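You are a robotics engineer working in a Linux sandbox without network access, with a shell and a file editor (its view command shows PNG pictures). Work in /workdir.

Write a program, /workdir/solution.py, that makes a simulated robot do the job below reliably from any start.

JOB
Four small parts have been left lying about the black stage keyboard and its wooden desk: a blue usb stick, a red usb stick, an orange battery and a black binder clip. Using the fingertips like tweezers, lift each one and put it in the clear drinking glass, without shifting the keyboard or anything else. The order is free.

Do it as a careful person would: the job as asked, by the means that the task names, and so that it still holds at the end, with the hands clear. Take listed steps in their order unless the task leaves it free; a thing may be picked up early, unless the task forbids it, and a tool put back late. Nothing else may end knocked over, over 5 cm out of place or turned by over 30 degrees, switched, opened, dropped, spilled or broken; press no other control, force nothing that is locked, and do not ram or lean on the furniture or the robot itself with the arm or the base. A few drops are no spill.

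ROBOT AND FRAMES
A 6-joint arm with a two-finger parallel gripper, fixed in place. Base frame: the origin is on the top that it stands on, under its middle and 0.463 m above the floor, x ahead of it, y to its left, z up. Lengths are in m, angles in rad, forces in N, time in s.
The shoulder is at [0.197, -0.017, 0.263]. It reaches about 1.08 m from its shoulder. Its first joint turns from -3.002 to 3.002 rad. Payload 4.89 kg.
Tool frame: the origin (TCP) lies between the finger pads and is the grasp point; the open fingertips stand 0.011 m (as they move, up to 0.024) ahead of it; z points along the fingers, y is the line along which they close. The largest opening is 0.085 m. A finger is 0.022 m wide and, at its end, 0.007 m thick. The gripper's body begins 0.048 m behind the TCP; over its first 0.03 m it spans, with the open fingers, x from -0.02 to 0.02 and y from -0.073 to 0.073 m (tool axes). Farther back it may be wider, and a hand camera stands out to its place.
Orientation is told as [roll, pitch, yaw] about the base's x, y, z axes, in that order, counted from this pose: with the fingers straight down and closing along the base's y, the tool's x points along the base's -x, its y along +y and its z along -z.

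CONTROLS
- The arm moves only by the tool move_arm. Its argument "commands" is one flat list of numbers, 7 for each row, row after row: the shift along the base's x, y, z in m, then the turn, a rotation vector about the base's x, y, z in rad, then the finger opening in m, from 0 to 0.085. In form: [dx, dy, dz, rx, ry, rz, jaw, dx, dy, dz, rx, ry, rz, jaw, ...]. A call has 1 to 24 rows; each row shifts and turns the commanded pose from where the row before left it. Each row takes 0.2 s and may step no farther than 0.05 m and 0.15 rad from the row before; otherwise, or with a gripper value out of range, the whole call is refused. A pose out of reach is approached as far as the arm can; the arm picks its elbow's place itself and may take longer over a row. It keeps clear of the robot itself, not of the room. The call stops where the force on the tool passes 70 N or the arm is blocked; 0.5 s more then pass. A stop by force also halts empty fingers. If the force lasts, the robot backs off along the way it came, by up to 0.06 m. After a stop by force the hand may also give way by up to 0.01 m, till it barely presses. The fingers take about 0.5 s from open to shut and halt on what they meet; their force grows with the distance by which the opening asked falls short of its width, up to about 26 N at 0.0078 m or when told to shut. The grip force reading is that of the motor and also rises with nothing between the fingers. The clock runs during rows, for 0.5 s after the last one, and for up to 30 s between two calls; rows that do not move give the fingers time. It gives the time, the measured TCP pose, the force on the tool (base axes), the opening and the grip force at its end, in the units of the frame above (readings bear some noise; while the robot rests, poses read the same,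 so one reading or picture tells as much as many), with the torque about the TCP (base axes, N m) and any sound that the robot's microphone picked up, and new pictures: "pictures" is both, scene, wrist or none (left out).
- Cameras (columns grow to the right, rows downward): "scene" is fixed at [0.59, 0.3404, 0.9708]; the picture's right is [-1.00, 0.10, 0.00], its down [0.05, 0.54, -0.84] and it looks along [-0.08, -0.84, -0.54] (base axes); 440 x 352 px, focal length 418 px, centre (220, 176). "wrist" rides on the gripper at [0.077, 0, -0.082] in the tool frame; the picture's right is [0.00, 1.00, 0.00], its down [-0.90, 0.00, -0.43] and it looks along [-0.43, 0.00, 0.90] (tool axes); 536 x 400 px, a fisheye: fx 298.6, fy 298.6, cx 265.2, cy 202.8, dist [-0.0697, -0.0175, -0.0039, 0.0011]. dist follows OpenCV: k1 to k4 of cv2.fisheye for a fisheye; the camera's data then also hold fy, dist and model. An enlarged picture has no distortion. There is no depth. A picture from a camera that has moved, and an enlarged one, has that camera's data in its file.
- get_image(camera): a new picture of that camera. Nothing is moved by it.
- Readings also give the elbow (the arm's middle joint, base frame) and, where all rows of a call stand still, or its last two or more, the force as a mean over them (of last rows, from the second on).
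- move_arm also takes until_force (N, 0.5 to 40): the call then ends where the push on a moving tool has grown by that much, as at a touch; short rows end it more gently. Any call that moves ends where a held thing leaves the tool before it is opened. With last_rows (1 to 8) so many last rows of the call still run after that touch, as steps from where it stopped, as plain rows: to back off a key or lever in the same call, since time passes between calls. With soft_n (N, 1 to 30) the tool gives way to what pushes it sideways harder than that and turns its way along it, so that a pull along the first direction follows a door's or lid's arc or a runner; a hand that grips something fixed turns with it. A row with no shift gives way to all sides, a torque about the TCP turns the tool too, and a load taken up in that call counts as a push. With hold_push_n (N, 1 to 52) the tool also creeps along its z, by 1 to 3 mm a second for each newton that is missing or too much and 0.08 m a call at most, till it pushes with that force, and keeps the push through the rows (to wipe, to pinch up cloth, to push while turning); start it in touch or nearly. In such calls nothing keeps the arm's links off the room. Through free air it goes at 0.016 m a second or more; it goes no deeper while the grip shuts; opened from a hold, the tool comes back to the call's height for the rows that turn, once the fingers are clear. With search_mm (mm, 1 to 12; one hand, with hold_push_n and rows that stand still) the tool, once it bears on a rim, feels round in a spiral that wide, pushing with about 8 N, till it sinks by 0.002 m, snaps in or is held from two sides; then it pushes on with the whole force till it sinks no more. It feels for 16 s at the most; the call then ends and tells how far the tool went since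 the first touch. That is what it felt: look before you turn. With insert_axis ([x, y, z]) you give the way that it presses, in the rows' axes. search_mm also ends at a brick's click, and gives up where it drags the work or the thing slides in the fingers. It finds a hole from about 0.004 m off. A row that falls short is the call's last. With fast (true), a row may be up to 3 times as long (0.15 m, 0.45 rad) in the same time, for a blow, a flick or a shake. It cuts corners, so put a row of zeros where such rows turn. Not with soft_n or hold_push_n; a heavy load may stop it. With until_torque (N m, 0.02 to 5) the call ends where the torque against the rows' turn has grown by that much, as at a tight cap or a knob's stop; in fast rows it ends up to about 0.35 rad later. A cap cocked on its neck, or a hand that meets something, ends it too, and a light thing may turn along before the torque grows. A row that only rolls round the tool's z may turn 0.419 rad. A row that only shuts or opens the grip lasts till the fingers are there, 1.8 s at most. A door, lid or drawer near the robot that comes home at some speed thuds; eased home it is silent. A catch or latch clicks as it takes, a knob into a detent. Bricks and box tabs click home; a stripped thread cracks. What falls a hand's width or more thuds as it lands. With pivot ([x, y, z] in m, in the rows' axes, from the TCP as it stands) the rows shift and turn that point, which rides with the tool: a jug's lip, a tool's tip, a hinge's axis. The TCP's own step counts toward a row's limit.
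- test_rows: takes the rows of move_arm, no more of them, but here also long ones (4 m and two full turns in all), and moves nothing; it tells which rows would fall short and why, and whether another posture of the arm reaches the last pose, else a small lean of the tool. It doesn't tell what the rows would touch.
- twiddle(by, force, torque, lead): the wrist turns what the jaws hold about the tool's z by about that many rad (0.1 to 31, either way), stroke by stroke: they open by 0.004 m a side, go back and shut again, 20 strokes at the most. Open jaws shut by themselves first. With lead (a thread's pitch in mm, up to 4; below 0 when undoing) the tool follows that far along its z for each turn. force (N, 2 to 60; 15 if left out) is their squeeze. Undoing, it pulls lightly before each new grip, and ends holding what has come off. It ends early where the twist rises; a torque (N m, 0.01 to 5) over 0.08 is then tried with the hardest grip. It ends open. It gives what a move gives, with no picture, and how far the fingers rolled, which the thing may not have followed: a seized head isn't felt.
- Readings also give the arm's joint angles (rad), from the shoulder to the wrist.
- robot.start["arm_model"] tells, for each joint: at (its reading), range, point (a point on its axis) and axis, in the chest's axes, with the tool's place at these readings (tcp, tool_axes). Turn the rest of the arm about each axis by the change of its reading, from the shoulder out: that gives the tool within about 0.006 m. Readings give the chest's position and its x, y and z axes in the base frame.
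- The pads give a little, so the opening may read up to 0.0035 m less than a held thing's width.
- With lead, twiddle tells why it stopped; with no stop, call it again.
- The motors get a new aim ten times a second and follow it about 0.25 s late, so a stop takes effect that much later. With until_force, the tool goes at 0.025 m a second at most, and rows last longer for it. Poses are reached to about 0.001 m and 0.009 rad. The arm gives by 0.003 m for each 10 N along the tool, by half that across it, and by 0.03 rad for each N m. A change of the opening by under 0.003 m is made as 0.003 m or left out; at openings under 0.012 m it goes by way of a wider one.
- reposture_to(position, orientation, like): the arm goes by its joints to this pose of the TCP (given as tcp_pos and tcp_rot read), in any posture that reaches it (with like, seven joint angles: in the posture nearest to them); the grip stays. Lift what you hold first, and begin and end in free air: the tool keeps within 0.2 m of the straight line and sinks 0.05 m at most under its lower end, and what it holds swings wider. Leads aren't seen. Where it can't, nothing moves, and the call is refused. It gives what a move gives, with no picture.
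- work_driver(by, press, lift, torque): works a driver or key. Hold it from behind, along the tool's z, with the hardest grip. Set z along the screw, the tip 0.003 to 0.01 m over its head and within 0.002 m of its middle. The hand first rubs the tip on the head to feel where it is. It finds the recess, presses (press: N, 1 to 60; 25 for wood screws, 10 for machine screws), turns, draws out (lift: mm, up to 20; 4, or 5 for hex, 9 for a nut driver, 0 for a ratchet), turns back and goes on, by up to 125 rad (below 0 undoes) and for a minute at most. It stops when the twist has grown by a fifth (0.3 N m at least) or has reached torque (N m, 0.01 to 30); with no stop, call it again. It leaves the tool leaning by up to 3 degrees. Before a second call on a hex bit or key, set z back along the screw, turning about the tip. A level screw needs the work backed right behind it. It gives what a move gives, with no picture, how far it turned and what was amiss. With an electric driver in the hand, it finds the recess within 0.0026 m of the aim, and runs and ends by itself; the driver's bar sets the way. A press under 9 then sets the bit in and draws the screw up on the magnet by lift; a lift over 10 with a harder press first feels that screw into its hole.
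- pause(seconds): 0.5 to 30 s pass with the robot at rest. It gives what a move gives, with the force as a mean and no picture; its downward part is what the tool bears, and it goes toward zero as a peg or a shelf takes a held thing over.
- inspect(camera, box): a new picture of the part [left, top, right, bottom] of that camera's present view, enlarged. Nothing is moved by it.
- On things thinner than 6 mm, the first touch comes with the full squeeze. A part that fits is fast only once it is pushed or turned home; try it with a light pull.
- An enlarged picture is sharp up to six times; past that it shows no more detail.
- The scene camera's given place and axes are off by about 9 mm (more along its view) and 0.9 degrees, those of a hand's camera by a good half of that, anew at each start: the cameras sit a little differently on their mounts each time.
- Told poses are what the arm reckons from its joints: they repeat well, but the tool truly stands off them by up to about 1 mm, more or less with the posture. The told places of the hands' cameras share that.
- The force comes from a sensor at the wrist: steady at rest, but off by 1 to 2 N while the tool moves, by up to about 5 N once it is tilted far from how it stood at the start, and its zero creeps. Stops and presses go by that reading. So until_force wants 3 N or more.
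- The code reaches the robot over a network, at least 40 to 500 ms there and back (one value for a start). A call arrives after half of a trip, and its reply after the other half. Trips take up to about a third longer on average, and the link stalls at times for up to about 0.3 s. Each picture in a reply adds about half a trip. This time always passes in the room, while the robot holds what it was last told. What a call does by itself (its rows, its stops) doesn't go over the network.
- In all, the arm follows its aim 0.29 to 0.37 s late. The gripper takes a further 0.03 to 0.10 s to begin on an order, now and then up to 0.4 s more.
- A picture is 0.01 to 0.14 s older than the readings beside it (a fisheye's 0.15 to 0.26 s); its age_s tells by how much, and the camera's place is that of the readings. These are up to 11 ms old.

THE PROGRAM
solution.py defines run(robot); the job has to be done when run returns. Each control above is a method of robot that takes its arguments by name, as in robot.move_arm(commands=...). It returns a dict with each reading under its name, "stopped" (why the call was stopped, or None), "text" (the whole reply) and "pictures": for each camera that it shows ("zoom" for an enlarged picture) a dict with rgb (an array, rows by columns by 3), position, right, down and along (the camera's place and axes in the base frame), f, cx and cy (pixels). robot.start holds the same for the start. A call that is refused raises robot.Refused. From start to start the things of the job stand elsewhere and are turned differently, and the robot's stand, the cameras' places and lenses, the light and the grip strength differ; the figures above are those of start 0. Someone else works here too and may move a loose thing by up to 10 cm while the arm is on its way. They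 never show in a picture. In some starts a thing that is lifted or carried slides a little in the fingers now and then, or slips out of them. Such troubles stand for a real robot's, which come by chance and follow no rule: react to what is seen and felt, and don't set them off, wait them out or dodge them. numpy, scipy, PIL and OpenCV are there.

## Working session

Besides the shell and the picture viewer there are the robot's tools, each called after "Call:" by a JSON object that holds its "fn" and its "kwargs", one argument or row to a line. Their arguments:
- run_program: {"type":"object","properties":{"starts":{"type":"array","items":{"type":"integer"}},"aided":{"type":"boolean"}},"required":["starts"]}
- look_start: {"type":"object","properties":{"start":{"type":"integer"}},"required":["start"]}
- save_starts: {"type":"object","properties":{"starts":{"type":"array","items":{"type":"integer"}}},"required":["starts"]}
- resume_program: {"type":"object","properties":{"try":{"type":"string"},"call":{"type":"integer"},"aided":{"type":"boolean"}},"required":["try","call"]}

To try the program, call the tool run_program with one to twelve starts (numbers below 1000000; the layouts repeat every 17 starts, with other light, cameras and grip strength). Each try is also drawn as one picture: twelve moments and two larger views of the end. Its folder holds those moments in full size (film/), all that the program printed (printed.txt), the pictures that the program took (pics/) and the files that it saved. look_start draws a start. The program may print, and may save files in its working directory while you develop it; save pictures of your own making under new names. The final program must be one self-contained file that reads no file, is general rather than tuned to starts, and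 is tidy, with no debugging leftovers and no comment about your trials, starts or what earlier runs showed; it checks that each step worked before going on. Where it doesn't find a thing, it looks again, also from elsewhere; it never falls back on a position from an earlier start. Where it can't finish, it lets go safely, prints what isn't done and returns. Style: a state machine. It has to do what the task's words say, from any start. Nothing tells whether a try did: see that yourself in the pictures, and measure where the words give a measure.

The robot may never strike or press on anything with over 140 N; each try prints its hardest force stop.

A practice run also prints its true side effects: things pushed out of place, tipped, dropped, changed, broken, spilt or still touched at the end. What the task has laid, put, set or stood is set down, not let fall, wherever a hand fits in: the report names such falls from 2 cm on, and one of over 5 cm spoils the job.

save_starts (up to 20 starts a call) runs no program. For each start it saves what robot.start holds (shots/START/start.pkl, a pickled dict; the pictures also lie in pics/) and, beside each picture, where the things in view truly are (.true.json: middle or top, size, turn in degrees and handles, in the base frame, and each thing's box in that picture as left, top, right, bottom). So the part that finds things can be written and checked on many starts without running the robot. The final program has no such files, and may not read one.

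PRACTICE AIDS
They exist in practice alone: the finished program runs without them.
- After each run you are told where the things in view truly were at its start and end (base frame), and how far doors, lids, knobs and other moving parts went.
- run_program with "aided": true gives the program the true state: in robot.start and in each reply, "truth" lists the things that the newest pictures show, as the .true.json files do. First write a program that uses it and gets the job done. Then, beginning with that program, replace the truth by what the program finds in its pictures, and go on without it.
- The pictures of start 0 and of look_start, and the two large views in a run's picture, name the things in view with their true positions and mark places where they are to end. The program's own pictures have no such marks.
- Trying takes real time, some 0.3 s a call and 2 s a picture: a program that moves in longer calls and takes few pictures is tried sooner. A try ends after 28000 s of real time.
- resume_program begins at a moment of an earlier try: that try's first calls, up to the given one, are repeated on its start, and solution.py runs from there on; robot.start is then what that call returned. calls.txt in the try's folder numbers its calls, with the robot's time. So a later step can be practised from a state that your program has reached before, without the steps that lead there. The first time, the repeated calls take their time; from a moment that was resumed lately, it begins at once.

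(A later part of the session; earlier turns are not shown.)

```bash
cd /workdir/dev; cat src/d_room.py
```

```text
# ---------------------------------------------------------------- the room and the planning of motions

def distance_field(solid, reach):
    """For each cell of a volume the distance to the nearest solid one, in cells and up to reach."""
    squares = np.stack([np.minimum(cv2.distanceTransform(np.uint8(~layer), cv2.DIST_L2, cv2.DIST_MASK_PRECISE), reach)
                        for layer in np.moveaxis(solid, 2, 0).copy()], 2) ** 2
    return np.sqrt(ndimage.grey_erosion(squares, structure=-np.arange(-reach, reach + 1.0)[None, None] ** 2))


class Room:
    """The place as a point cloud shows it: the desk's height, the surfaces on it and distances to obstacles."""
    CELL = 0.004
    THICKNESS = 0.045

    def __init__(self, cloud):
        radius = np.hypot(cloud[:, 0], cloud[:, 1])
        near = cloud[(radius > 0.4) & (radius < 0.9) & (cloud[:, 2] > 0.0)]
        layers = np.unique(np.floor(near / [0.01, 0.01, 0.002]).astype(int), axis=0)[:, 2]
        widest = 0.002 * (ndimage.uniform_filter1d(np.bincount(layers).astype(float), 3).argmax() + 0.5)
        self.desk = np.median(near[np.abs(near[:, 2] - widest) < 0.004, 2])
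        self.middle = np.r_[np.percentile(near[near[:, 2] > self.desk - 0.01, :2], (1, 99), axis=0).mean(0), self.desk]
        self.grid = patch(self.middle, 0.44, self.CELL)
        self.corner = self.grid[0, 0] - 0.02 * UP
        self.shape = np.array(self.grid.shape[:2] + (round(0.46 / self.CELL),))
        cells = self.cells(cloud)
        inside = ((cells >= 0) & (cells < self.shape)).all(1)
        self.cloud = cloud[inside]
        self.glass = None
        self.shunned = []       # poses at which something went wrong
        self.travel_height = self.desk + GLASS_HEIGHT + 0.015      # clears the glass, wherever it is put
        self.build()

    def cells(self, points):
        return np.rint((points - self.corner) / self.CELL).astype(int)

    def build(self):
        counts = np.zeros(self.shape, np.float32)
        np.add.at(counts, tuple(self.cells(self.cloud).T), 1)
        levels = self.corner[2] + self.CELL * np.arange(self.shape[2])

        running = np.cumsum(counts[:, :, levels < self.desk + 0.16], 2)
        gap, nearest = ndimage.distance_transform_edt(running[..., -1] == 0, return_indices=True)
        self.heights = ndimage.median_filter(levels[(running >= running[..., -1:] / 2).argmax(2)][tuple(nearest)], 3)
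        self.raised = ndimage.uniform_filter(np.float32(self.heights > self.desk + 0.05), 31)
        pieces = ndimage.label(gap <= 2)[0]
        top = ndimage.binary_fill_holes(pieces == np.bincount(pieces[pieces > 0]).argmax())
        self.inland = ndimage.distance_transform_edt(top) * self.CELL - 0.015
        self.work = (self.inland > -0.005) & (np.hypot(self.grid[..., 0], self.grid[..., 1]) < 0.93)

        counts *= levels > self.desk + 0.01
        solid = (counts > 0) & (ndimage.uniform_filter(counts, 3) * 27 > 5.5)
        pieces = ndimage.label(solid, np.ones((3, 3, 3)))[0]
        solid &= (levels > self.desk + 0.04) | (np.bincount(pieces[solid]) > 60)[pieces]    # low specks are noise
        depth = round(self.THICKNESS / self.CELL) | 1
        solid = ndimage.maximum_filter1d(solid, depth, axis=2, origin=-(depth // 2))
        solid |= (top & (self.heights > self.desk + 0.05))[..., None] & (levels < self.heights[..., None])
        self.field = (distance_field(solid, 25) - np.maximum(distance_field(~solid, 8) - 1, 0)) * self.CELL

    def open_desk(self):
        """The points of the largest connected piece of bare desk."""
        pieces = ndimage.label(self.work & (np.abs(self.heights - self.desk) < 0.007))[0]
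        return self.grid[pieces == np.bincount(pieces[pieces > 0]).argmax()]

    def lookouts(self, region, first):
        """Points on the surfaces that cover a region of the grid between them, in order of distance from first."""
        points, chosen = self.surface(self.grid[region & (self.inland > 0.02)]), []
        points = points[np.argsort(np.linalg.norm((points - first)[:, :2], axis=1))]
        while len(points):
            chosen.append(points[0])
            points = points[np.linalg.norm((points - points[0])[:, :2], axis=1) > 0.115]
        return chosen

    def flatten(self, centre, radius, height):
        """Takes a loose thing that stands on the desk out of the cloud; build() makes that count."""
        within = np.linalg.norm((self.cloud - centre)[:, :2], axis=1) < radius
        self.cloud[within & (self.cloud[:, 2] < self.desk + height), 2] = self.desk

    def lookup(self, chart, points):
        cells = np.clip(self.cells(points), 0, self.shape - 1)
        return chart[cells[..., 0], cells[..., 1]]

    def surface(self, grid):
        """The grid, laid onto the surfaces on which a part may rest."""
        return grid + UP * (self.lookup(self.heights, grid) - grid[..., 2])[..., None]

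    def clutter_distance(self, points):
        """Distance to what stands on the desk, other than the glass and the parts."""
        cells = np.moveaxis((points - self.corner) / self.CELL, -1, 0)
        return ndimage.map_coordinates(self.field, cells, order=1, mode="constant", cval=0.1)

    def distance(self, points):
        return np.minimum(self.clutter_distance(points), points[..., 2] - self.desk - 0.003)

    def glass_distance(self, points):
        """Distance to the wall of the glass, from inside or outside."""
        if self.glass is None:
            return np.ones(points.shape[:-1])
        x, y, z = np.moveaxis(points - self.glass, -1, 0)
        wall = GLASS_RADIUS + GLASS_TAPER * np.minimum(z, 0)
        return np.hypot(np.hypot(x, y) - wall, np.maximum(z, 0)) - GLASS_WALL / 2

    def elbow_room(self, points):
        """How far points on the desk are from its edge, from the glass and from anything beside or above them."""
        return np.minimum.reduce([self.lookup(self.inland, points), self.glass_distance(points) - 0.03,
                                  self.clutter_distance(points + 0.03 * UP), self.clutter_distance(points + 0.2 * UP)])

    def from_glass_axis(self, points):
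        return np.linalg.norm((points - self.glass)[..., :2], axis=-1)

    def over_glass(self, points):
        return self.from_glass_axis(points) < GLASS_RADIUS - 0.005


def hand_spheres(jaw):
    """Spheres [x, y, z, radius] in the tool frame that cover the hand and its camera."""
    tip, half = tip_reach(jaw), jaw / 2
    pivot = (0.0105, half + 0.0257, tip - 0.049)
    rods = [((0.0078, half + 0.0035, tip), (0.0078, half + 0.0035, tip - 0.024), 0.0038, 0.008),
            ((0.006, half + 0.005, tip - 0.022), (0.007, half + 0.013, tip - 0.042), 0.005, 0.008),
            (pivot, (0.0105, 0.058 + 0.1 * jaw, -0.078), 0.0072, 0.014)]
    spheres = [(side * x, other * y, z, radius) for start, end, radius, spacing in rods
               for x, y, z in along([start, end], spacing)[0] for side, other in product((-1, 1), repeat=2)]
    spheres += [(side * x, other * y, z, 0.0072) for x, y, z in (pivot, (0.0105, 0.058 + 0.1 * jaw, -0.082))
                for side, other in product((-1, 1), repeat=2)]
    spheres += [(0.0, y, -0.072, 0.024) for y in (-0.024, 0.0, 0.024)]
    spheres += [(0.0, 0.0, -z, 0.04) for z in np.arange(0.11, 0.3, 0.025)]
    spheres += [(-0.04, 0.0, -0.1, 0.024), (-0.04, 0.0, -0.177, 0.015),
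                (0.082, 0.0, -0.098, 0.022), (0.055, 0.0, -0.108, 0.018)]
    return np.array(spheres)


def underside(poses, spheres):
    """The height of the lowest point of the spheres, for each pose."""
    return poses[..., 2] + (tool_axes(poses)[..., 2, :] @ spheres[:, :3].T - spheres[:, 3]).min(-1)


def wrist_links(poses, axes):
    """Points along the wrist's links, and whether the arm can take each pose."""
    shoulder = np.array([0.06, 0.0, 0.263])
    centre = poses[..., :3] - 0.242 * axes[..., 2]
    spoke = centre - shoulder
    swing = heading(spoke) - np.arcsin(np.minimum(0.134 / np.hypot(spoke[..., 0], spoke[..., 1]), 1))
    sideways = level(swing + np.pi / 2)
    knee = centre - 0.1 * unit(np.cross(axes[..., 2], sideways))
    forearm = knee - 0.134 * sideways
    feasible = (np.linalg.norm(forearm - shoulder, axis=-1) < 0.805) & (np.abs(swing - poses[..., 5]) < 2.9)
    feasible &= (np.hypot(poses[..., 0], poses[..., 1]) > 0.42) & (np.linalg.norm(poses[..., 3:5], axis=-1) < 1.02)
    feasible &= (swing > POST_SWING) & (np.linalg.norm(forearm - POST_HEAD, axis=-1) > 0.2)
    return np.stack([(centre + knee) / 2, knee, (knee + forearm) / 2, forearm], -2), feasible


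def strain(room, poses, spheres, glass=True, snug=False):
    """How unwelcome each pose is: 0 in free air, about 1 when close to something, over BLOCKED when impossible."""
    points = placed(poses, spheres)
    links, feasible = wrist_links(poses, tool_axes(poses))
    gaps = (room.distance(points) - spheres[:, 3]) * np.where(snug & (spheres[:, 2] > -0.02), 2.2, 1)
    gap = np.minimum(gaps.min(-1), room.distance(links).min(-1) - 0.06)
    if glass:
        gap = np.minimum(gap, 2 * (room.glass_distance(points) - spheres[:, 3]).min(-1))
    cost = np.maximum(1 - gap / 0.03, 0) ** 2 + BLOCKED * ((gap < 0.0) | ~feasible)
    for pose in room.shunned:
        cost += np.exp(-np.sum(((poses - pose) / [0.05, 0.05, 0.05, 0.3, 0.3, 0.5]) ** 2, -1))
    return cost


def obscured(room, poses, target):
    """Whether the hand camera would see the target through the glass, or not at all."""
    line = target + (placed(poses, CAMERA_IN_TOOL[None]) - target) * np.linspace(0.15, 1, 24)[:, None]
    return np.minimum(room.glass_distance(line) - 0.007, room.distance(line) - 0.002).min(-1) < 0


def effort(start, poses):
    """A small cost for the way from one pose to others."""
    change = poses - start
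    return 0.1 * np.linalg.norm(change[..., :3], axis=-1) + 0.02 * np.linalg.norm(change[..., 3:], axis=-1)


def leans(amounts, directions=8):
    return [np.zeros(2)] + [amount * level(angle)[:2] for amount in amounts
                            for angle in np.arange(directions) * 2 * np.pi / directions]


def yaws_near(position, count):
    """Yaws spread over the range that the last joint has at this place."""
    return heading(position) - 0.2 + np.linspace(-2.75, 2.75, count)


def in_joint_range(poses):
    """The same poses, with the yaws wound to within the range that the last joint has there."""
    middle = heading(poses)[..., None] - 0.2
    return np.concatenate([poses[..., :5], middle + wrap(poses[..., 5:] - middle)], -1)


def plan_route(room, start, goal, spheres, carrying=False):
    """Poses that lead to the goal clear of the room; a carried part stays low and over the desk."""
    shares = np.linspace(0, 1, 14, endpoint=False)[:, None]

    def cost(vias):
        corners = np.concatenate([np.broadcast_to(start, (len(vias), 1, 6)), vias,
                                  np.broadcast_to(goal, (len(vias), 1, 6))], 1)
        legs = np.diff(corners, axis=1)
        poses = corners[:, :-1, None] + legs[:, :, None] * shares
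        lengths = np.linalg.norm(legs[..., :3], axis=-1) + 0.04 * np.linalg.norm(legs[..., 3:], axis=-1)
        lowest = underside(poses, spheres)
        rate = 1 + 8 * strain(room, poses, spheres, False, carrying) + 1000 * np.maximum(floor - lowest, 0)
        if carrying:
            rate += 20 * (lowest - floor) + 40 * np.maximum(0.07 - room.lookup(room.inland, poses[..., :3]), 0)
        return (rate.mean(-1) * lengths).sum(-1), poses

    floor = min(room.travel_height, underside(start, spheres), underside(goal, spheres))
    random = np.random.default_rng(0)
    vias = start + (goal - start) * np.array([[1 / 3], [2 / 3]])
    length = np.linalg.norm((goal - start)[:3]) + 0.04 * np.linalg.norm((goal - start)[3:])
    if cost(vias[None])[0][0] > 1.2 * length:
        spread = np.tile([0.07, 0.07, 0.06, 0.1, 0.1, 0.1 + 0.3 * abs(goal[5] - start[5])], (2, 1))
        best = vias[None]
        for _ in range(20 if carrying else 7):
            trials = np.concatenate([best, vias + spread * random.standard_normal((90, 2, 6))])
            best = trials[np.argsort(cost(trials)[0])[:10]]
            vias, spread = best.mean(0), 0.7 * best.std(0) + 0.3 * spread
        vias = best[0]
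    route = cost(vias[None])[1]
    route = route[np.linalg.norm((route - start) / [1, 1, 1, 10, 10, 10], axis=-1) > 0.01]
    if len(route) and strain(room, route, spheres - [0, 0, 0, 0.003], glass=False).max() > BLOCKED:
        raise Setback("no free way for the hand")
    return [vias[0], vias[1], goal]


def plan_view(room, start, target, distance, direction, spheres, yaw=None):
    """A free pose from which the camera sees the target from about that distance and direction."""
    yaws = yaws_near(target, 17)
    poses = np.array([np.r_[0, 0, 0, lean, each] for each in yaws for lean in leans((0.25, 0.5, 0.75))])
    poses = shifted(poses, target - tool_axes(poses) @ [0.045, 0.0, distance + CAMERA_IN_TOOL[2]])
    poses[:, 2] += np.maximum(room.travel_height - underside(poses, spheres), 0)
    sight = placed(poses, CAMERA_IN_TOOL[None])[:, 0] - target
    line = target + sight[:, None] * np.linspace(0.06 / distance, 1, 30)[:, None]
    cost = 3 * strain(room, poses, spheres) + np.linalg.norm(unit(sight) - unit(direction), axis=1)
    cost += 2 * (room.distance(line).min(1) < 0.008)
    cost += effort(start, poses) if yaw is None else 0.4 * np.abs(poses[:, 5] - yaw)
    if cost.min() > BLOCKED:
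        raise Setback("no free place to look from")
    return poses[cost.argmin()]


@dataclass
class Hold:
    """A way to take a part: pinched across its body or by its ends, or dragged by the shut fingertips."""
    middle: np.ndarray      # the point of the part's underside between the fingers, or of its top under them
    axes: np.ndarray        # of a hand square to what the part rests on
    width: float
    opening: float
    corners: np.ndarray     # of the part, once the closing fingers have turned it square to themselves
    cost: float
    skew: float = 0.0       # between the part and the open fingers
    by_ends: bool = False
    pull: np.ndarray = None


@dataclass
class Grasp:
    hold: Hold
    pinch: np.ndarray       # the pose in which the fingers close
    hover: np.ndarray       # the pose from which the hand goes down
    aside: np.ndarray       # a pose beside that, for a second view

    def above(self, height):
        """The pose on the way down that is by so much higher than the pinch."""
        return self.pinch + (self.hover - self.pinch) * height / (self.hover - self.pinch)[2]


def holds(part, corners, foot, length_axis, normal, width):
    """The ways to pinch a part whose underside has its middle at foot, the plain ones at the least cost."""
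    length = part.body[0] + part.tail[0]
    ways = [(skew, part.pinch + shift, 2 * abs(skew) + 30 * abs(shift))
            for skew in (0.0, -0.35, 0.35, -0.65, 0.65) for shift in np.array([0.0, -0.3, 0.2]) * part.body[0]]
    ways += [(np.pi / 2, part.tail[0] / 2, 2.0)]
    for (skew, shift, cost), play, flip in product(ways, (0.014, 0.006), (0.0, np.pi)):
        by_ends, middle = skew == np.pi / 2, foot + shift * length_axis
        span = length if by_ends else width / np.cos(skew) + 0.022 * np.tan(abs(skew))
        forward = turn((skew + flip) * normal) @ length_axis
        squared = corners if by_ends else middle + (corners - middle) @ turn(skew * normal).T
        yield Hold(middle, np.c_[forward, np.cross(forward, normal), -normal], length if by_ends else width,
                   span + play, squared, cost + 0.6 * (play < 0.01), 0.0 if by_ends else skew, by_ends)


def drags(room, top):
    """The ways to drag a part across the desk to where the hand has more room."""
    pulls = level(np.arange(16) * np.pi / 8)[:, None] * np.array([0.04, 0.07, 0.1, 0.14])[:, None]
    track = top + pulls * np.linspace(0.25, 1, 8)[:, None, None, None]
    free = (room.glass_distance(track) > 0.014) & (room.lookup(room.inland, track) > 0.02)
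    gain = np.minimum(room.elbow_room(top + pulls), 0.04) - room.elbow_room(top[None])
    gain = (gain - 0.1 * np.linalg.norm(pulls, axis=-1)) * free.all(0)
    for way, yaw in product(np.argsort(-gain.max(1))[:4], np.arange(8) * np.pi / 4):
        if gain[way].max() > 0.005:
            cost = 2.0 + 30 * (gain.max() - gain[way].max())
            yield Hold(top, turn(yaw * UP) @ TOOL_DOWN, 0.0, 0.0, top[None], cost, pull=pulls[way, gain[way].argmax()])


def pinch_poses(hold, clearance, height):
    """The leaning hand's poses for a hold, with the fingertips just above what the part rests on, and their costs."""
    pitch, roll = np.radians(list(product(np.arange(-56, 57, 8), (0, -3, 3, -7, 7, -14, 14, -24, 24)))).T
    axes = hold.axes @ turn(np.c_[roll, pitch, np.zeros(len(roll))])
    tips = np.array([(x, side * (jaw / 2 + y), tip_reach(jaw)) for jaw in (hold.width, hold.opening)
                     for x, y, side in product((-0.011, 0.011), (0.0, 0.007), (-1, 1))])
    normal = -hold.axes[:, 2]
    touching = np.c_[-0.008 * np.clip(pitch / 0.6, -1, 1), np.zeros(len(pitch)), np.full(len(pitch), tips[0, 2])]
    positions = hold.middle - np.einsum("nij,nj->ni", axes, touching)
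    lowest = (positions - hold.middle) @ normal + (normal @ axes @ tips.T).min(1)
    poses = in_joint_range(pose_of(positions + np.outer(clearance - lowest, normal), axes))
    tilting = np.abs(roll) * (0.008 / height) ** 2 * max(hold.width / 0.018, 0.5) * (3 + 30 * np.abs(roll))
    return poses, hold.cost + 1.5 * pitch ** 2 + (0.3 + 4 * abs(hold.skew)) * np.abs(pitch) + tilting + roll ** 2


def plan_grasp(room, start, part, sighting, like=None):
    """The least awkward grasp for which there is room, or the one most like a pose that was chosen before."""
    length_axis = sighting.axes[:, 0]
    on_edge = abs(sighting.axes[2, 1]) > abs(sighting.axes[2, 2]) and not part.round
    width, height = part.body[:0:-1] if on_edge else part.body[1:]
    normal = sighting.axes[:, 1 if on_edge else 2]
    normal = normal * np.sign(normal[2])
    foot = sighting.centre - normal * height / 2
    on_desk = foot[2] < room.desk + 0.003 and normal[2] > 0.99
    if on_desk:
        foot, normal, length_axis = np.r_[foot[:2], room.desk], UP, level(heading(length_axis))
    rise = max(room.travel_height + 0.003 - foot[2], 0.05)
    offsets = np.array([(-0.07, 0.0, 0.0), (-0.045, 0.04, 0.0), (-0.045, -0.04, 0.0), (0.0, 0.06, 0.0),
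                        (0.0, -0.06, 0.0)])
    ways = list(holds(part, sighting.place(part.corners()), foot, length_axis, normal, width))
    if on_desk and not (part.round or on_edge):
        ways += drags(room, foot + height * UP)
    clearance = 0.0007 if on_desk else height - (0.011 if part.round else 0.0065)      # keeps the fingers off keys
    best, least, shares = None, BLOCKED, np.linspace(0, 1, 8)[:, None, None]
    for hold in sorted(ways, key=lambda each: each.cost):
        poses, costs = pinch_poses(hold, clearance, height)
        costs += effort(start, poses) if like is None else 2 * np.linalg.norm((poses - like)[:, 3:], axis=1)
        poses, costs = poses[costs < least], costs[costs < least]
        if not len(poses):
            continue
        axes, spheres = tool_axes(poses), hand_spheres(hold.opening)
        low = spheres[:, 2] > tip_reach(hold.opening) - 0.04
        hovers = shifted(poses, axes[..., 2] * rise / axes[:, 2:, 2])
        line = poses + (hovers - poses) * shares
        if hold.pull is not None:
            line = np.concatenate([line, shifted(poses, hold.pull * shares), shifted(line, hold.pull)])
        costs += strain(room, line, spheres[~low]).max(0)
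        fingers = placed(line, spheres[low])
        costs += BLOCKED * ((room.glass_distance(fingers) - spheres[low, 3]).min((0, 2)) < 0.001)
        lifted = hold.corners + (line - poses)[:, :, None, :3]
        within = room.from_glass_axis(lifted) < GLASS_RADIUS + GLASS_TAPER * (lifted[..., 2] - room.glass[2])
        costs += 200 * (within * (lifted[..., 2] < room.glass[2]) * (room.glass_distance(lifted) + 0.004)).max((0, 2))
        if on_desk:
            crowding = (spheres[low, 3] + 0.002 - room.clutter_distance(fingers)).max((0, 2))
            costs += 500 * np.maximum(crowding, 0) + BLOCKED * (crowding > 0.01)
        asides = shifted(hovers, np.einsum("nij,kj->kni", axes, offsets))
        asides[..., 2] = np.maximum(asides[..., 2], hovers[:, 2])
        aside_costs = strain(room, asides, hand_spheres(min(hold.opening + 0.016, JAW_OPEN)))
        aside_costs = np.where(aside_costs < BLOCKED, aside_costs / 2, BLOCKED) + 3 * (0.07 + offsets[:, :1])
        aside_costs += 0.4 * obscured(room, asides, sighting.centre)
        costs += aside_costs.min(0) + 0.8 * obscured(room, hovers, sighting.centre)
        k = costs.argmin()
        if costs[k] < least:
            best, least = Grasp(hold, poses[k], hovers[k], asides[aside_costs[:, k].argmin(), k]), costs[k]
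    if best is None:
        raise Setback("no room for the hand at the " + part.name)
    return best


def plan_insertion(room, start, width, held):
    """The poses above and inside the glass between which the held points go in deepest, clear of everything."""
    hand = hand_spheres(width + RELEASE_PLAY)
    spheres = np.r_[hand, np.c_[held, np.zeros(len(held))]]
    tip = np.array([0.0, 0.0, tip_reach(width)])
    options = np.array([np.r_[0, 0, 0, lean, yaw] for yaw in np.r_[start[5], yaws_near(room.glass, 19)]
                        for lean in leans((0.12, 0.24, 0.36, 0.48, 0.6), 12)])
    options = shifted(options, room.glass - 0.025 * UP - tool_axes(options) @ tip)
    ways = (UP - tool_axes(options)[..., 2]) / 2
    ways /= ways[:, 2:]
    lean = np.linalg.norm(options[:, 3:5], axis=1)
    line = shifted(options, ways * np.array([-0.012, 0.02, 0.055])[:, None, None])
    costs = strain(room, line, hand[hand[:, 2] < -0.03], glass=False).max(0) + 1.2 * lean ** 2 + 0.1 * lean
    costs += effort(start, options)
    rises = np.arange(0.05, -0.018, -0.002)
    offsets = patch(np.zeros(3), 0.012, 0.002).reshape(-1, 3)
    plans = []
    for index in np.argsort(costs)[:10]:
        poses = shifted(options[index], offsets[:, None] + ways[index] * rises[:, None])
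        points = placed(poses, spheres)
        outside = (points[..., 2] < room.glass[2]) & (room.from_glass_axis(points) > GLASS_RADIUS)
        gaps = np.minimum.accumulate((room.glass_distance(points) * ~outside - spheres[:, 3]).min(-1), 1)
        best = np.clip(gaps, 0, 0.007).sum(1).argmax()
        last = max(np.sum(gaps[best] > 0.002) - 1, 0)
        inside = poses[best, last]
        lift = room.travel_height + 0.003 - underside(inside, spheres)
        plans.append((costs[index] + 30 * (rises[last] - rises[-1]) + BLOCKED * (rises[last] > 0.01),
                      shifted(inside, ways[index] * lift), inside))
    cost, above, inside = min(plans, key=lambda plan: plan[0])
    if cost > BLOCKED:
        raise Setback("no room for the hand at the glass")
    return above, inside
```

```bash
cd /workdir/dev; sed -n 1,330p src/e_job.py
```

```text
# ---------------------------------------------------------------- the robot

class Arm:
    """The robot, moved by poses, and its hand camera."""

    def __init__(self, robot):
        self.robot = robot
        self.reading = robot.start
        self.jaw = JAW_OPEN
        self.mount = np.zeros(6)
        self.held = None        # the corners of the held part in the tool frame

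    @property
    def width(self):
        return max(self.reading["grip_width"], 0.0)

    @property
    def pose(self):
        axes = Rotation.from_euler("xyz", self.reading["tcp_rot"]).as_matrix() @ TOOL_DOWN
        pose = pose_of(self.reading["tcp_pos"], axes)
        wound = self.reading["joint angles"][0] - self.reading["joint angles"][-1]
        pose[5] = wound + wrap(pose[5] - wound)
        return pose

    @property
    def spheres(self):
        """Spheres in the tool frame that cover the hand and what it holds."""
        if self.held is None:
            return hand_spheres(max(self.width, self.jaw))
        return np.r_[hand_spheres(self.width), np.c_[self.held, np.zeros(len(self.held))]]

    def off_by(self, pose):
        return np.linalg.norm((self.pose - pose)[:3])

    def follow(self, goals, step=0.04, **options):
        """Moves through the poses in straight lines and comes to rest; tells whether nothing stopped it."""
        poses = [self.pose]
        for goal in goals:
            change = goal - poses[-1]
            angle = np.linalg.norm(change[3:5]) + abs(change[5])
            count = int(max(np.linalg.norm(change[:3]) / step, angle / min(0.14, 5 * step))) + 1
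            poses += list(np.linspace(poses[-1], goal, count + 1)[1:])
        poses = np.array(poses + poses[-1:] * 2)
        axes = tool_axes(poses)
        turns = Rotation.from_matrix(axes[1:] @ np.swapaxes(axes[:-1], 1, 2)).as_rotvec()
        rows = np.c_[np.diff(poses[:, :3], axis=0), turns, np.full(len(turns), self.jaw)]
        for batch in np.array_split(rows, -(-len(rows) // 24)):
            self.reading = self.robot.move_arm(commands=batch.ravel().tolist(), **options)
            if self.reading["stopped"] or "out of reach" in self.reading["text"]:
                return False
        return True

    def feel(self, goal, step=0.005):
        """A slow straight move that ends at a touch felt twice in one place; tells whether there was none."""
        stops = []
        while not self.follow([goal], step, until_force=3.0):
            if len(stops) == 2 or any(self.off_by(stop) < 0.003 for stop in stops):
                return False
            stops.append(self.pose)
        return True

    def grip(self, jaw):
        self.jaw = jaw
        self.reading = self.robot.move_arm(commands=([0.0] * 6 + [float(jaw)]) * 4)

    def picture(self):
        view = View(self.robot.get_image(camera="wrist")["pictures"]["wrist"], self.pose, self.width, self.mount)
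        if self.held is not None:
            view.hide(self.held, 0.004)
        return view

    def enlarged(self, view, target, half):
        """An enlarged picture of what lies within half of the target in the present view."""
        radius = half * view.focal[0] / np.linalg.norm(target - view.origin)
        middle = np.clip(view.project(target), 20, view.size - 20)
        box = np.r_[np.maximum(middle - radius, 0), np.minimum(middle + radius, view.size - 1)]
        reply = self.robot.inspect(camera="wrist", box=[int(edge) for edge in box])
        return View(reply["pictures"]["zoom"], view.pose, view.jaw, self.mount)


def ring_pose(azimuth, radius, height, lean=0.0, spin=0.0):
    """A pose on a circle about the base, with the fingers leaning outward."""
    return np.r_[radius * level(azimuth) + height * UP, lean * level(azimuth - np.pi / 2)[:2], azimuth - spin]


# ---------------------------------------------------------------- the job

class Task:
    """What is known about one part, and how its handling has gone."""

    def __init__(self, part):
        self.part = part
        self.setbacks = 0
        self.outcome = None
        self.let_go_over_glass = False
        self.leads = []         # rough sightings to be followed up
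        self.note(None)

    def note(self, place):
        """Notes the part's last known place; any search begins afresh from there."""
        self.place, self.rounds, self.lookouts, self.duds = place, 0, [], []


class Job:
    """The state machine. Each state is a method that does one step, checks it and returns the next state.

    survey -> gauge -> choose -> aim -> approach -> pinch -> carry -> insert -> confirm -> choose ... -> finish
    A part that isn't where it should be is looked for by review and search. One that lies too cramped for a
    pinch goes by drag, and one that can't go into the glass as it is held by set_down. A step that fails raises
    Setback, which leads to recover.
    """
    TRIES = 16
    LIKELY, CERTAIN = 1.2, 1.7      # scores, in multiples of a part's least score
    SLANTS = [(0.0, 0.0), (0.8, 0.8), (0.8, -0.8)]      # tangent and bearing of the view in each round of a search
    GLASS_SLANTS = [0.0, -0.45, 0.45]                   # tangents of the views into the glass

    def __init__(self, robot):
        self.robot, self.arm = robot, Arm(robot)
        self.room = None
        self.surveyed = self.gauged = False
        self.tasks = [Task(part) for part in PARTS]
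        self.task = self.overhead = Task(None)      # stands for the steps that serve no single part
        self.sighting = self.grasp = self.inside = None
        self.doubted = None     # a place of the glass that has to be seen again from above
        self.way_out = []

    @property
    def part(self):
        return self.task.part

    def run(self):
        state = self.survey
        while state is not None:
            try:
                state = state()
            except (Setback, self.robot.Refused, *SENSELESS) as reason:
                print(f"{state.__name__}: {reason}")
                state = None if state == self.give_up else self.after_setback(getattr(reason, "pose", None))
        for task in self.tasks:
            print(f"{task.part.name}: {task.outcome or 'NOT DONE'}")

    def after_setback(self, pose):
        if self.room is not None and pose is not None:
            self.room.shunned.append(pose)
        self.task.setbacks += 1
        return self.recover if self.task.setbacks < self.TRIES + 4 else self.give_up

    # -- steps that several states share

    def let_go(self):
        """Notes that the part has left the fingers."""
        self.arm.held = None
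        self.task.note(self.arm.pose[:3])
        self.task.let_go_over_glass = self.room.from_glass_axis(self.task.place) < GLASS_RADIUS + 0.02

    def check_hold(self):
        if self.arm.held is not None and self.arm.width < 0.004:
            self.let_go()
            raise Setback(f"the {self.part.name} slipped out of the fingers")

    def move(self, goals, step):
        arrived = self.arm.follow(goals, step)
        if arrived and self.arm.off_by(goals[-1]) > 0.002:
            arrived = self.arm.follow(goals[-1:], 0.005) and self.arm.off_by(goals[-1]) < 0.004
        self.check_hold()
        if not arrived:
            raise Setback("the hand didn't get where it should", goals[-1])

    def travel(self, goal):
        carrying = self.arm.held is not None
        self.move(plan_route(self.room, self.arm.pose, goal, self.arm.spheres, carrying), 0.025 if carrying else 0.04)

    def withdraw(self):
        """Takes the hand back up the way it came down."""
        goals, self.way_out = self.way_out, self.way_out[-1:]
        if goals:
            self.move(goals, 0.015)
        self.way_out = []

    def look(self, target, distance, direction=UP, yaw=None):
        self.travel(plan_view(self.room, self.arm.pose, target, distance, direction, self.arm.spheres, yaw))
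        return self.arm.picture()

    def desk_quarters(self):
        points = self.room.open_desk()
        corners = cv2.boxPoints(cv2.minAreaRect(points[:, :2].astype(np.float32)))
        corners = corners[np.argsort(heading(corners))]
        return np.c_[(corners + corners.mean(0)) / 2, np.full(4, self.room.desk)]

    def update_glass(self, views, around, half):
        """Looks for the glass in the views; tells whether it was there."""
        room = self.room
        grid = patch(np.r_[around[:2], room.desk + GLASS_HEIGHT], half + 0.045, 0.0015)
        on_desk = (room.lookup(room.inland, grid) > 0.005) & (room.lookup(room.raised, grid) < 0.5)
        rim = find_rim(views, grid, on_desk, room.glass)
        if rim is not None:
            room.glass = rim
        return rim is not None

    def search_glass(self):
        targets = list(self.desk_quarters()) if self.room.glass is None else [self.room.glass, *self.desk_quarters()]
        for direction in (UP, UP - 0.6 * level(heading(self.room.middle))):
            for target in targets:
                if self.update_glass([self.look(target, 0.3, direction)], target, 0.16):
                    return
        raise Setback("the glass isn't to be seen")

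    def spot_outside_glass(self, task, views, around, half):
        """Rough sightings of the part on the desk or the keyboard, best first."""
        room, part = self.room, task.part
        if part.colour:
            grid = room.surface(patch(around, half, 0.002)) + 0.003 * UP
            allowed = room.lookup(room.work, grid)
        else:
            grid = patch(np.r_[around[:2], room.desk + part.body[2] / 2], min(half, 0.3), 0.001)
            allowed = room.lookup(room.work, grid) & (room.lookup(room.heights, grid) < room.desk + 0.03)
        leads = []
        for lead in spot(part, views, grid, 3, allowed & ~room.over_glass(grid)):
            failures = sum(np.linalg.norm(lead.centre - dud) < 0.025 for dud in task.duds)
            if lead.score > part.least_score * min(1 + 0.35 * failures, self.CERTAIN):
                leads.append(lead)
        return leads[:2]

    def look_for_leads(self, place):
        """Looks for the part near a place that is in view."""
        self.task.leads = self.spot_outside_glass(self.task, [self.arm.enlarged(self.arm.picture(), place, 0.08)],
                                                  place, 0.08)

    def evidence_in_glass(self, slant=0.0):
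        """Looks into the glass and tells how clearly the part shows there, in multiples of its least score."""
        part, room = self.part, self.room
        floor = room.glass - (GLASS_HEIGHT - GLASS_FLOOR) * UP
        direction = UP + slant * level(heading(floor) + np.pi / 2)
        view = self.look(floor, 0.22, direction)
        if not self.update_glass([view], room.glass, 0.12):
            self.search_glass()
        if np.linalg.norm((room.glass - floor)[:2]) > 0.02:
            floor = room.glass - (GLASS_HEIGHT - GLASS_FLOOR) * UP
            view = self.look(floor, 0.22, direction)
        grid = patch(floor + (0.015 if part.colour else part.body[2] / 2) * UP, 0.06, 0.0008)
        best = spot(part, [self.arm.enlarged(view, floor, 0.06)], grid, 1, room.over_glass(grid))[0]
        return best.score / part.least_score

    def bare_spot(self, axes):
        """The poses at travelling height and at the desk over a free place, for a hand leaning like these axes."""
        room, spheres = self.room, self.arm.spheres
        points = room.open_desk()[::11]
        free = room.elbow_room(points)
        others = [task.place for task in self.tasks if task is not self.task and task.outcome is None]
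        for place in others + room.shunned:
            if place is not None:
                free = np.minimum(free, np.linalg.norm(points[:, :2] - place[:2], axis=1) - 0.03)
        turned = pose_of(np.zeros((6, 3)), turn(np.outer(np.arange(6) * np.pi / 3, UP)) @ axes)
        lows = in_joint_range(shifted(turned, points[:, None] - underside(turned[0], spheres) * UP))
        highs = shifted(lows, (room.travel_height + 0.003 - room.desk) * UP)
        cost = strain(room, np.array([lows, highs]), spheres[spheres[:, 2] < -0.02]).max(0)
        cost += effort(self.arm.pose, highs) - 20 * np.minimum(free, 0.055)[:, None]
        best = np.unravel_index(cost.argmin(), cost.shape)
        return highs[best], lows[best]

    def touch_down(self, axes, early):
        """Lowers the hand until it, or what it holds, touches a free place on the desk, at most by so much early."""
        high, low = self.bare_spot(axes)
        self.travel(high)
        self.update_glass([self.arm.picture()], high, 0.12)
        if self.room.glass_distance(low[:3]) < 0.06:
            raise Setback("the glass has been moved into the way")
        self.way_out = [high]
        if not self.arm.feel(shifted(low, early * UP)) or self.arm.feel(shifted(low, -0.007 * UP), 0.001):
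            raise Setback("the desk wasn't felt where it was seen", low)

    # -- the states

    def survey(self):
        """Looks at the place from many sides, calibrates the camera, maps the room and spots the things."""
        arm, scene = self.arm, self.robot.start["pictures"]["scene"]
        origin, ray = np.array(scene["position"]), np.array(scene["along"])
        azimuth = heading(origin + ray * (0.3 - origin[2]) / ray[2])
        clear_of_post = max(heading(arm.pose), POST_SWING + 0.85)
        self.move([ring_pose(clear_of_post, 0.52, height) for height in (arm.pose[2], SURVEY_HEIGHT)], 0.04)
        views, close_ups = [], []
        for stop in np.arange(max(azimuth - 0.7, POST_SWING + 0.45), azimuth + 0.75, 0.25):
            azimuths = np.linspace(heading(arm.pose), stop, 4)[1:]
            self.move([ring_pose(each, 0.54, SURVEY_HEIGHT, 0.1) for each in azimuths], 0.04)
            views.append(arm.picture())
        self.map_room(views, close_ups)
        self.room.travel_height = SURVEY_HEIGHT - 0.025
        first, last = np.percentile(heading(self.room.grid[self.room.work]), (0.5, 99.5))
        for count, each in enumerate(np.arange(last - 0.08, first + 0.05, -0.14)):
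            pose = ring_pose(each, 0.62 + 0.06 * (count % 2), SURVEY_HEIGHT + 0.07, 0.44, 2.9)
            if strain(self.room, pose, arm.spheres) < BLOCKED:
                self.travel(pose)
                views.append(arm.picture())
        for target, spin in zip(self.desk_quarters(), (2.2, 1.1, 0.0, -0.9)):
            distance = SURVEY_HEIGHT + 0.09 - target[2]
            views.append(self.look(target, distance, yaw=heading(target) - spin))
            close_ups.append(arm.enlarged(views[-1], target, 0.15))
        self.map_room(views, close_ups)
        room = self.room
        if not self.update_glass(views, room.middle, 0.33):
            self.search_glass()
        room.flatten(room.glass, GLASS_RADIUS + 0.015, GLASS_HEIGHT + 0.02)
        for task in self.tasks:
            if task.part.colour:
                task.leads = self.spot_outside_glass(task, views, room.middle, 0.4)
            else:
                task.leads = self.spot_outside_glass(task, close_ups, room.open_desk().mean(0), 0.3)
            for lead in task.leads[:1]:
                task.note(lead.centre)
                if lead.centre[2] < room.desk + 0.03:
                    room.flatten(lead.centre, 0.04, 0.025)
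        room.build()
        self.surveyed = True
        return self.gauge

    def map_room(self, views, close_ups):
        self.arm.mount = calibrate(views)
        for view in views + close_ups:
            view.correct(self.arm.mount)
        self.room = Room(point_cloud(views))

    def gauge(self):
        """Touches the bare desk once, which ties the camera's heights to those of the fingertips."""
        arm, room = self.arm, self.room
        arm.grip(0.018)
        self.touch_down(TOOL_DOWN, 0.007)
        near = room.cloud[(np.abs(room.cloud - arm.pose[:3] * [1, 1, 0] - room.desk * UP) < [0.06, 0.06, 0.004]).all(1)]
        felt = arm.pose[2] - tip_reach(arm.width)
        error = np.median(near[:, 2]) - felt
        arm.mount = arm.mount + error * np.r_[TOOL_Z_IN_CAMERA, 0.0, 0.0, 0.0]
```

```bash
cd /workdir/dev; sed -n 331,800p src/e_job.py
```

```text
        room.desk = felt
        room.glass[2] = felt + GLASS_HEIGHT
        self.withdraw()
        self.gauged = True
        return self.choose

    def choose(self):
        """Takes the next part; one that keeps failing waits until the others have had their turn."""
        waiting = [task for task in self.tasks if task.outcome is None and task.setbacks < self.TRIES]
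        if not waiting:
            self.task = self.overhead
            return self.finish
        self.task = min(waiting, key=lambda task: task.setbacks // 4)
        return self.aim if self.task.leads else self.search

    def search(self):
        """Looks for the part from the next lookout; when there is none left, in the glass."""
        task = self.task
        if not task.lookouts:
            return self.review
        target, direction = task.lookouts.pop(0)
        view = self.look(target, 0.27, direction)
        self.update_glass([view], self.room.glass, 0.12)
        task.leads = self.spot_outside_glass(task, [self.arm.enlarged(view, target, 0.15)], target, 0.18)
        return self.aim if task.leads else self.search

    def aim(self):
        """Measures the part from two close views and brings the open fingers above it."""
        arm, room, task = self.arm, self.room, self.task
        sighting = task.leads.pop(0)
        grasp = plan_grasp(room, arm.pose, task.part, sighting)
        for _ in range(3):
            arm.jaw, close_ups = min(grasp.hold.opening + 0.016, JAW_OPEN), []
            for pose in (grasp.aside, grasp.hover):
                self.travel(pose)
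                view = arm.picture()
                self.update_glass([view], room.glass, 0.12)
                close_ups.append(arm.enlarged(view, sighting.centre, 0.06))
            rough, sighting = sighting, measure(task.part, close_ups, sighting, room.desk)
            if sighting is None:
                task.duds.append(rough.centre)
                raise Setback(f"the {task.part.name} isn't where it was thought to be", grasp.pinch)
            if room.over_glass(sighting.centre):
                return self.tick_off
            task.note(sighting.centre)
            task.leads, task.let_go_over_glass = [], False
            grasp = plan_grasp(room, arm.pose, task.part, sighting, like=grasp.pinch)
            if np.linalg.norm((grasp.hover - arm.pose) / [1, 1, 1, 20, 20, 20]) < 0.025:
                self.sighting, self.grasp = sighting, grasp
                arm.jaw = grasp.hold.opening
                self.travel(grasp.hover)
                return self.approach
        raise Setback(f"the {task.part.name} can't be measured", grasp.pinch)

    def approach(self):
        """Goes down to just short of the part, and makes sure on the way that it is still there."""
        arm, part, grasp, sighting = self.arm, self.part, self.grasp, self.sighting
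        self.way_out, self.task.leads = [grasp.hover], [sighting]
        if not arm.feel(grasp.above(0.028)):
            raise Setback("something is in the way of the hand", grasp.pinch)
        if not still_there(part, arm.enlarged(arm.picture(), sighting.centre, 0.06), sighting):
            self.task.leads = []
            raise Setback(f"the {part.name} has been moved", grasp.pinch)
        if not arm.feel(grasp.above(0.004), 0.004):
            raise Setback("something is in the way of the fingers", grasp.pinch)
        return self.pinch if grasp.hold.pull is None else self.drag

    def drag(self):
        """Presses the shut fingertips lightly on a part that can't be pinched where it is, and draws it away."""
        arm, grasp, task = self.arm, self.grasp, self.task
        if arm.feel(grasp.above(-0.004), 0.001):
            raise Setback(f"the {task.part.name} wasn't felt under the fingertips", grasp.pinch)
        start = shifted(arm.pose, -0.001 * UP)
        arm.follow([start, shifted(start, grasp.hold.pull)], 0.004, until_force=15.0)
        way = (arm.pose - start)[:3]
        self.way_out = [shifted(arm.pose, 0.004 * UP), shifted(grasp.hover, way)]
        self.withdraw()
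        task.note(self.sighting.centre + way)
        self.look_for_leads(task.place)
        task.setbacks += 1
        self.room.shunned.append(grasp.pinch)
        return self.choose

    def pinch(self):
        """Closes the fingers on the part and lifts it."""
        arm, part, grasp = self.arm, self.part, self.grasp
        if not arm.feel(grasp.pinch, 0.001):
            arm.follow([shifted(arm.pose, 0.0015 * UP)])
        arm.grip(0.0)
        if abs(arm.width - grasp.hold.width) > 0.0035:
            arm.grip(grasp.hold.opening)
            raise Setback(f"the fingers didn't close on the {part.name} as they should", grasp.pinch)
        self.task.leads = []
        arm.held = (grasp.hold.corners - arm.pose[:3]) @ tool_axes(arm.pose)
        arm.held[:, 1] -= (arm.held[:, 1].min() + arm.held[:, 1].max()) / 2
        self.way_out = [shifted(arm.pose, 0.008 * UP), grasp.hover]
        self.withdraw()
        return self.set_down if grasp.hold.by_ends else self.carry

    def carry(self):
        """Brings the part above the glass, and makes sure of the glass's place from there."""
        arm, room = self.arm, self.room
        for _ in range(4):
            expected = room.glass
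            above, inside = plan_insertion(room, arm.pose, arm.width, arm.held)
            self.travel(above)
            if not self.update_glass([arm.picture()], expected, 0.12):
                self.search_glass()
            elif np.linalg.norm(room.glass - expected) < 0.006:
                self.way_out = [shifted(above, room.glass - expected)]
                self.inside = shifted(inside, room.glass - expected)
                self.move(self.way_out, 0.01)
                return self.insert
        raise Setback("the glass's place is unsure")

    def insert(self):
        """Lowers the part into the glass, checks that it is well inside, and lets go."""
        arm, room = self.arm, self.room
        if not arm.feel(self.inside, 0.003):
            self.move([shifted(arm.pose, 0.003 * UP)], 0.003)
        self.check_hold()
        if placed(arm.pose, arm.held)[:, 2].mean() > room.glass[2] - 0.012:
            raise Setback(f"the {self.part.name} met something before it was inside the glass", self.inside)
        seen_again = self.doubted is not None and np.linalg.norm(room.glass - self.doubted) < 0.006
        if not seen_again and not rim_surrounds_hand(arm.picture(), room.glass):
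            self.doubted = room.glass
            raise Setback("the glass isn't seen around the fingers")
        self.check_hold()
        self.doubted = None
        arm.grip(arm.width + RELEASE_PLAY)
        self.let_go()
        self.withdraw()
        return self.confirm

    def confirm(self):
        """Looks into the glass for the part that was let go there."""
        seen = any(self.evidence_in_glass(slant) > self.LIKELY for slant in self.GLASS_SLANTS)
        return self.tick_off if seen else self.review

    def review(self):
        """Looks into the glass for a missing part; unless it shows there, a new round of the search begins."""
        task, room = self.task, self.room
        evidence = self.evidence_in_glass(self.GLASS_SLANTS[max(task.rounds - 1, 0)])
        if evidence > (self.LIKELY if task.rounds else self.CERTAIN):
            return self.tick_off
        if task.rounds == len(self.SLANTS):
            task.outcome = "UNSURE, let go over the glass but not seen since" if task.let_go_over_glass else "NOT FOUND"
            return self.choose
        slant, bearing = self.SLANTS[task.rounds]
        direction = UP - slant * level(heading(room.middle) + bearing)
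        region = room.work & (bool(task.part.colour) | (room.heights < room.desk + 0.03))
        targets = room.lookouts(region, room.middle if task.place is None else task.place)
        task.lookouts, task.rounds = [(target, direction) for target in targets], task.rounds + 1
        return self.search

    def tick_off(self):
        self.task.outcome = "in the glass"
        return self.choose

    def recover(self):
        """Gets the hand back into free air, makes sure of the glass's place and decides how to go on."""
        self.withdraw()
        if self.arm.held is not None:
            return self.carry if self.task.setbacks % 2 and not self.grasp.hold.by_ends else self.set_down
        if not self.surveyed:
            return self.survey
        self.search_glass()
        return self.choose if self.gauged else self.gauge

    def set_down(self):
        """Lays the held part on a free place on the desk, to be taken afresh."""
        arm = self.arm
        self.touch_down(tool_axes(self.grasp.pinch), 0.015)
        self.check_hold()
        middle = placed(arm.pose, arm.held).mean(0)
        arm.grip(arm.width + 0.008)
        self.let_go()
        self.withdraw()
        self.look_for_leads(middle)
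        self.task.setbacks += 1
        return self.choose

    def finish(self):
        """Takes the hand well clear of everything."""
        self.travel(ring_pose(heading(self.room.glass), 0.52, 0.62))
        return None

    def give_up(self):
        """Lets go of anything held, on what lies below, and raises the hand."""
        start = self.arm.pose
        if self.arm.held is not None:
            self.arm.feel(np.r_[start[:2], self.room.desk, start[3:]])
            self.arm.grip(self.arm.width + RELEASE_PLAY)
        self.arm.follow([start] + self.way_out, 0.015)
        return None


def run(robot):
    Job(robot).run()
```

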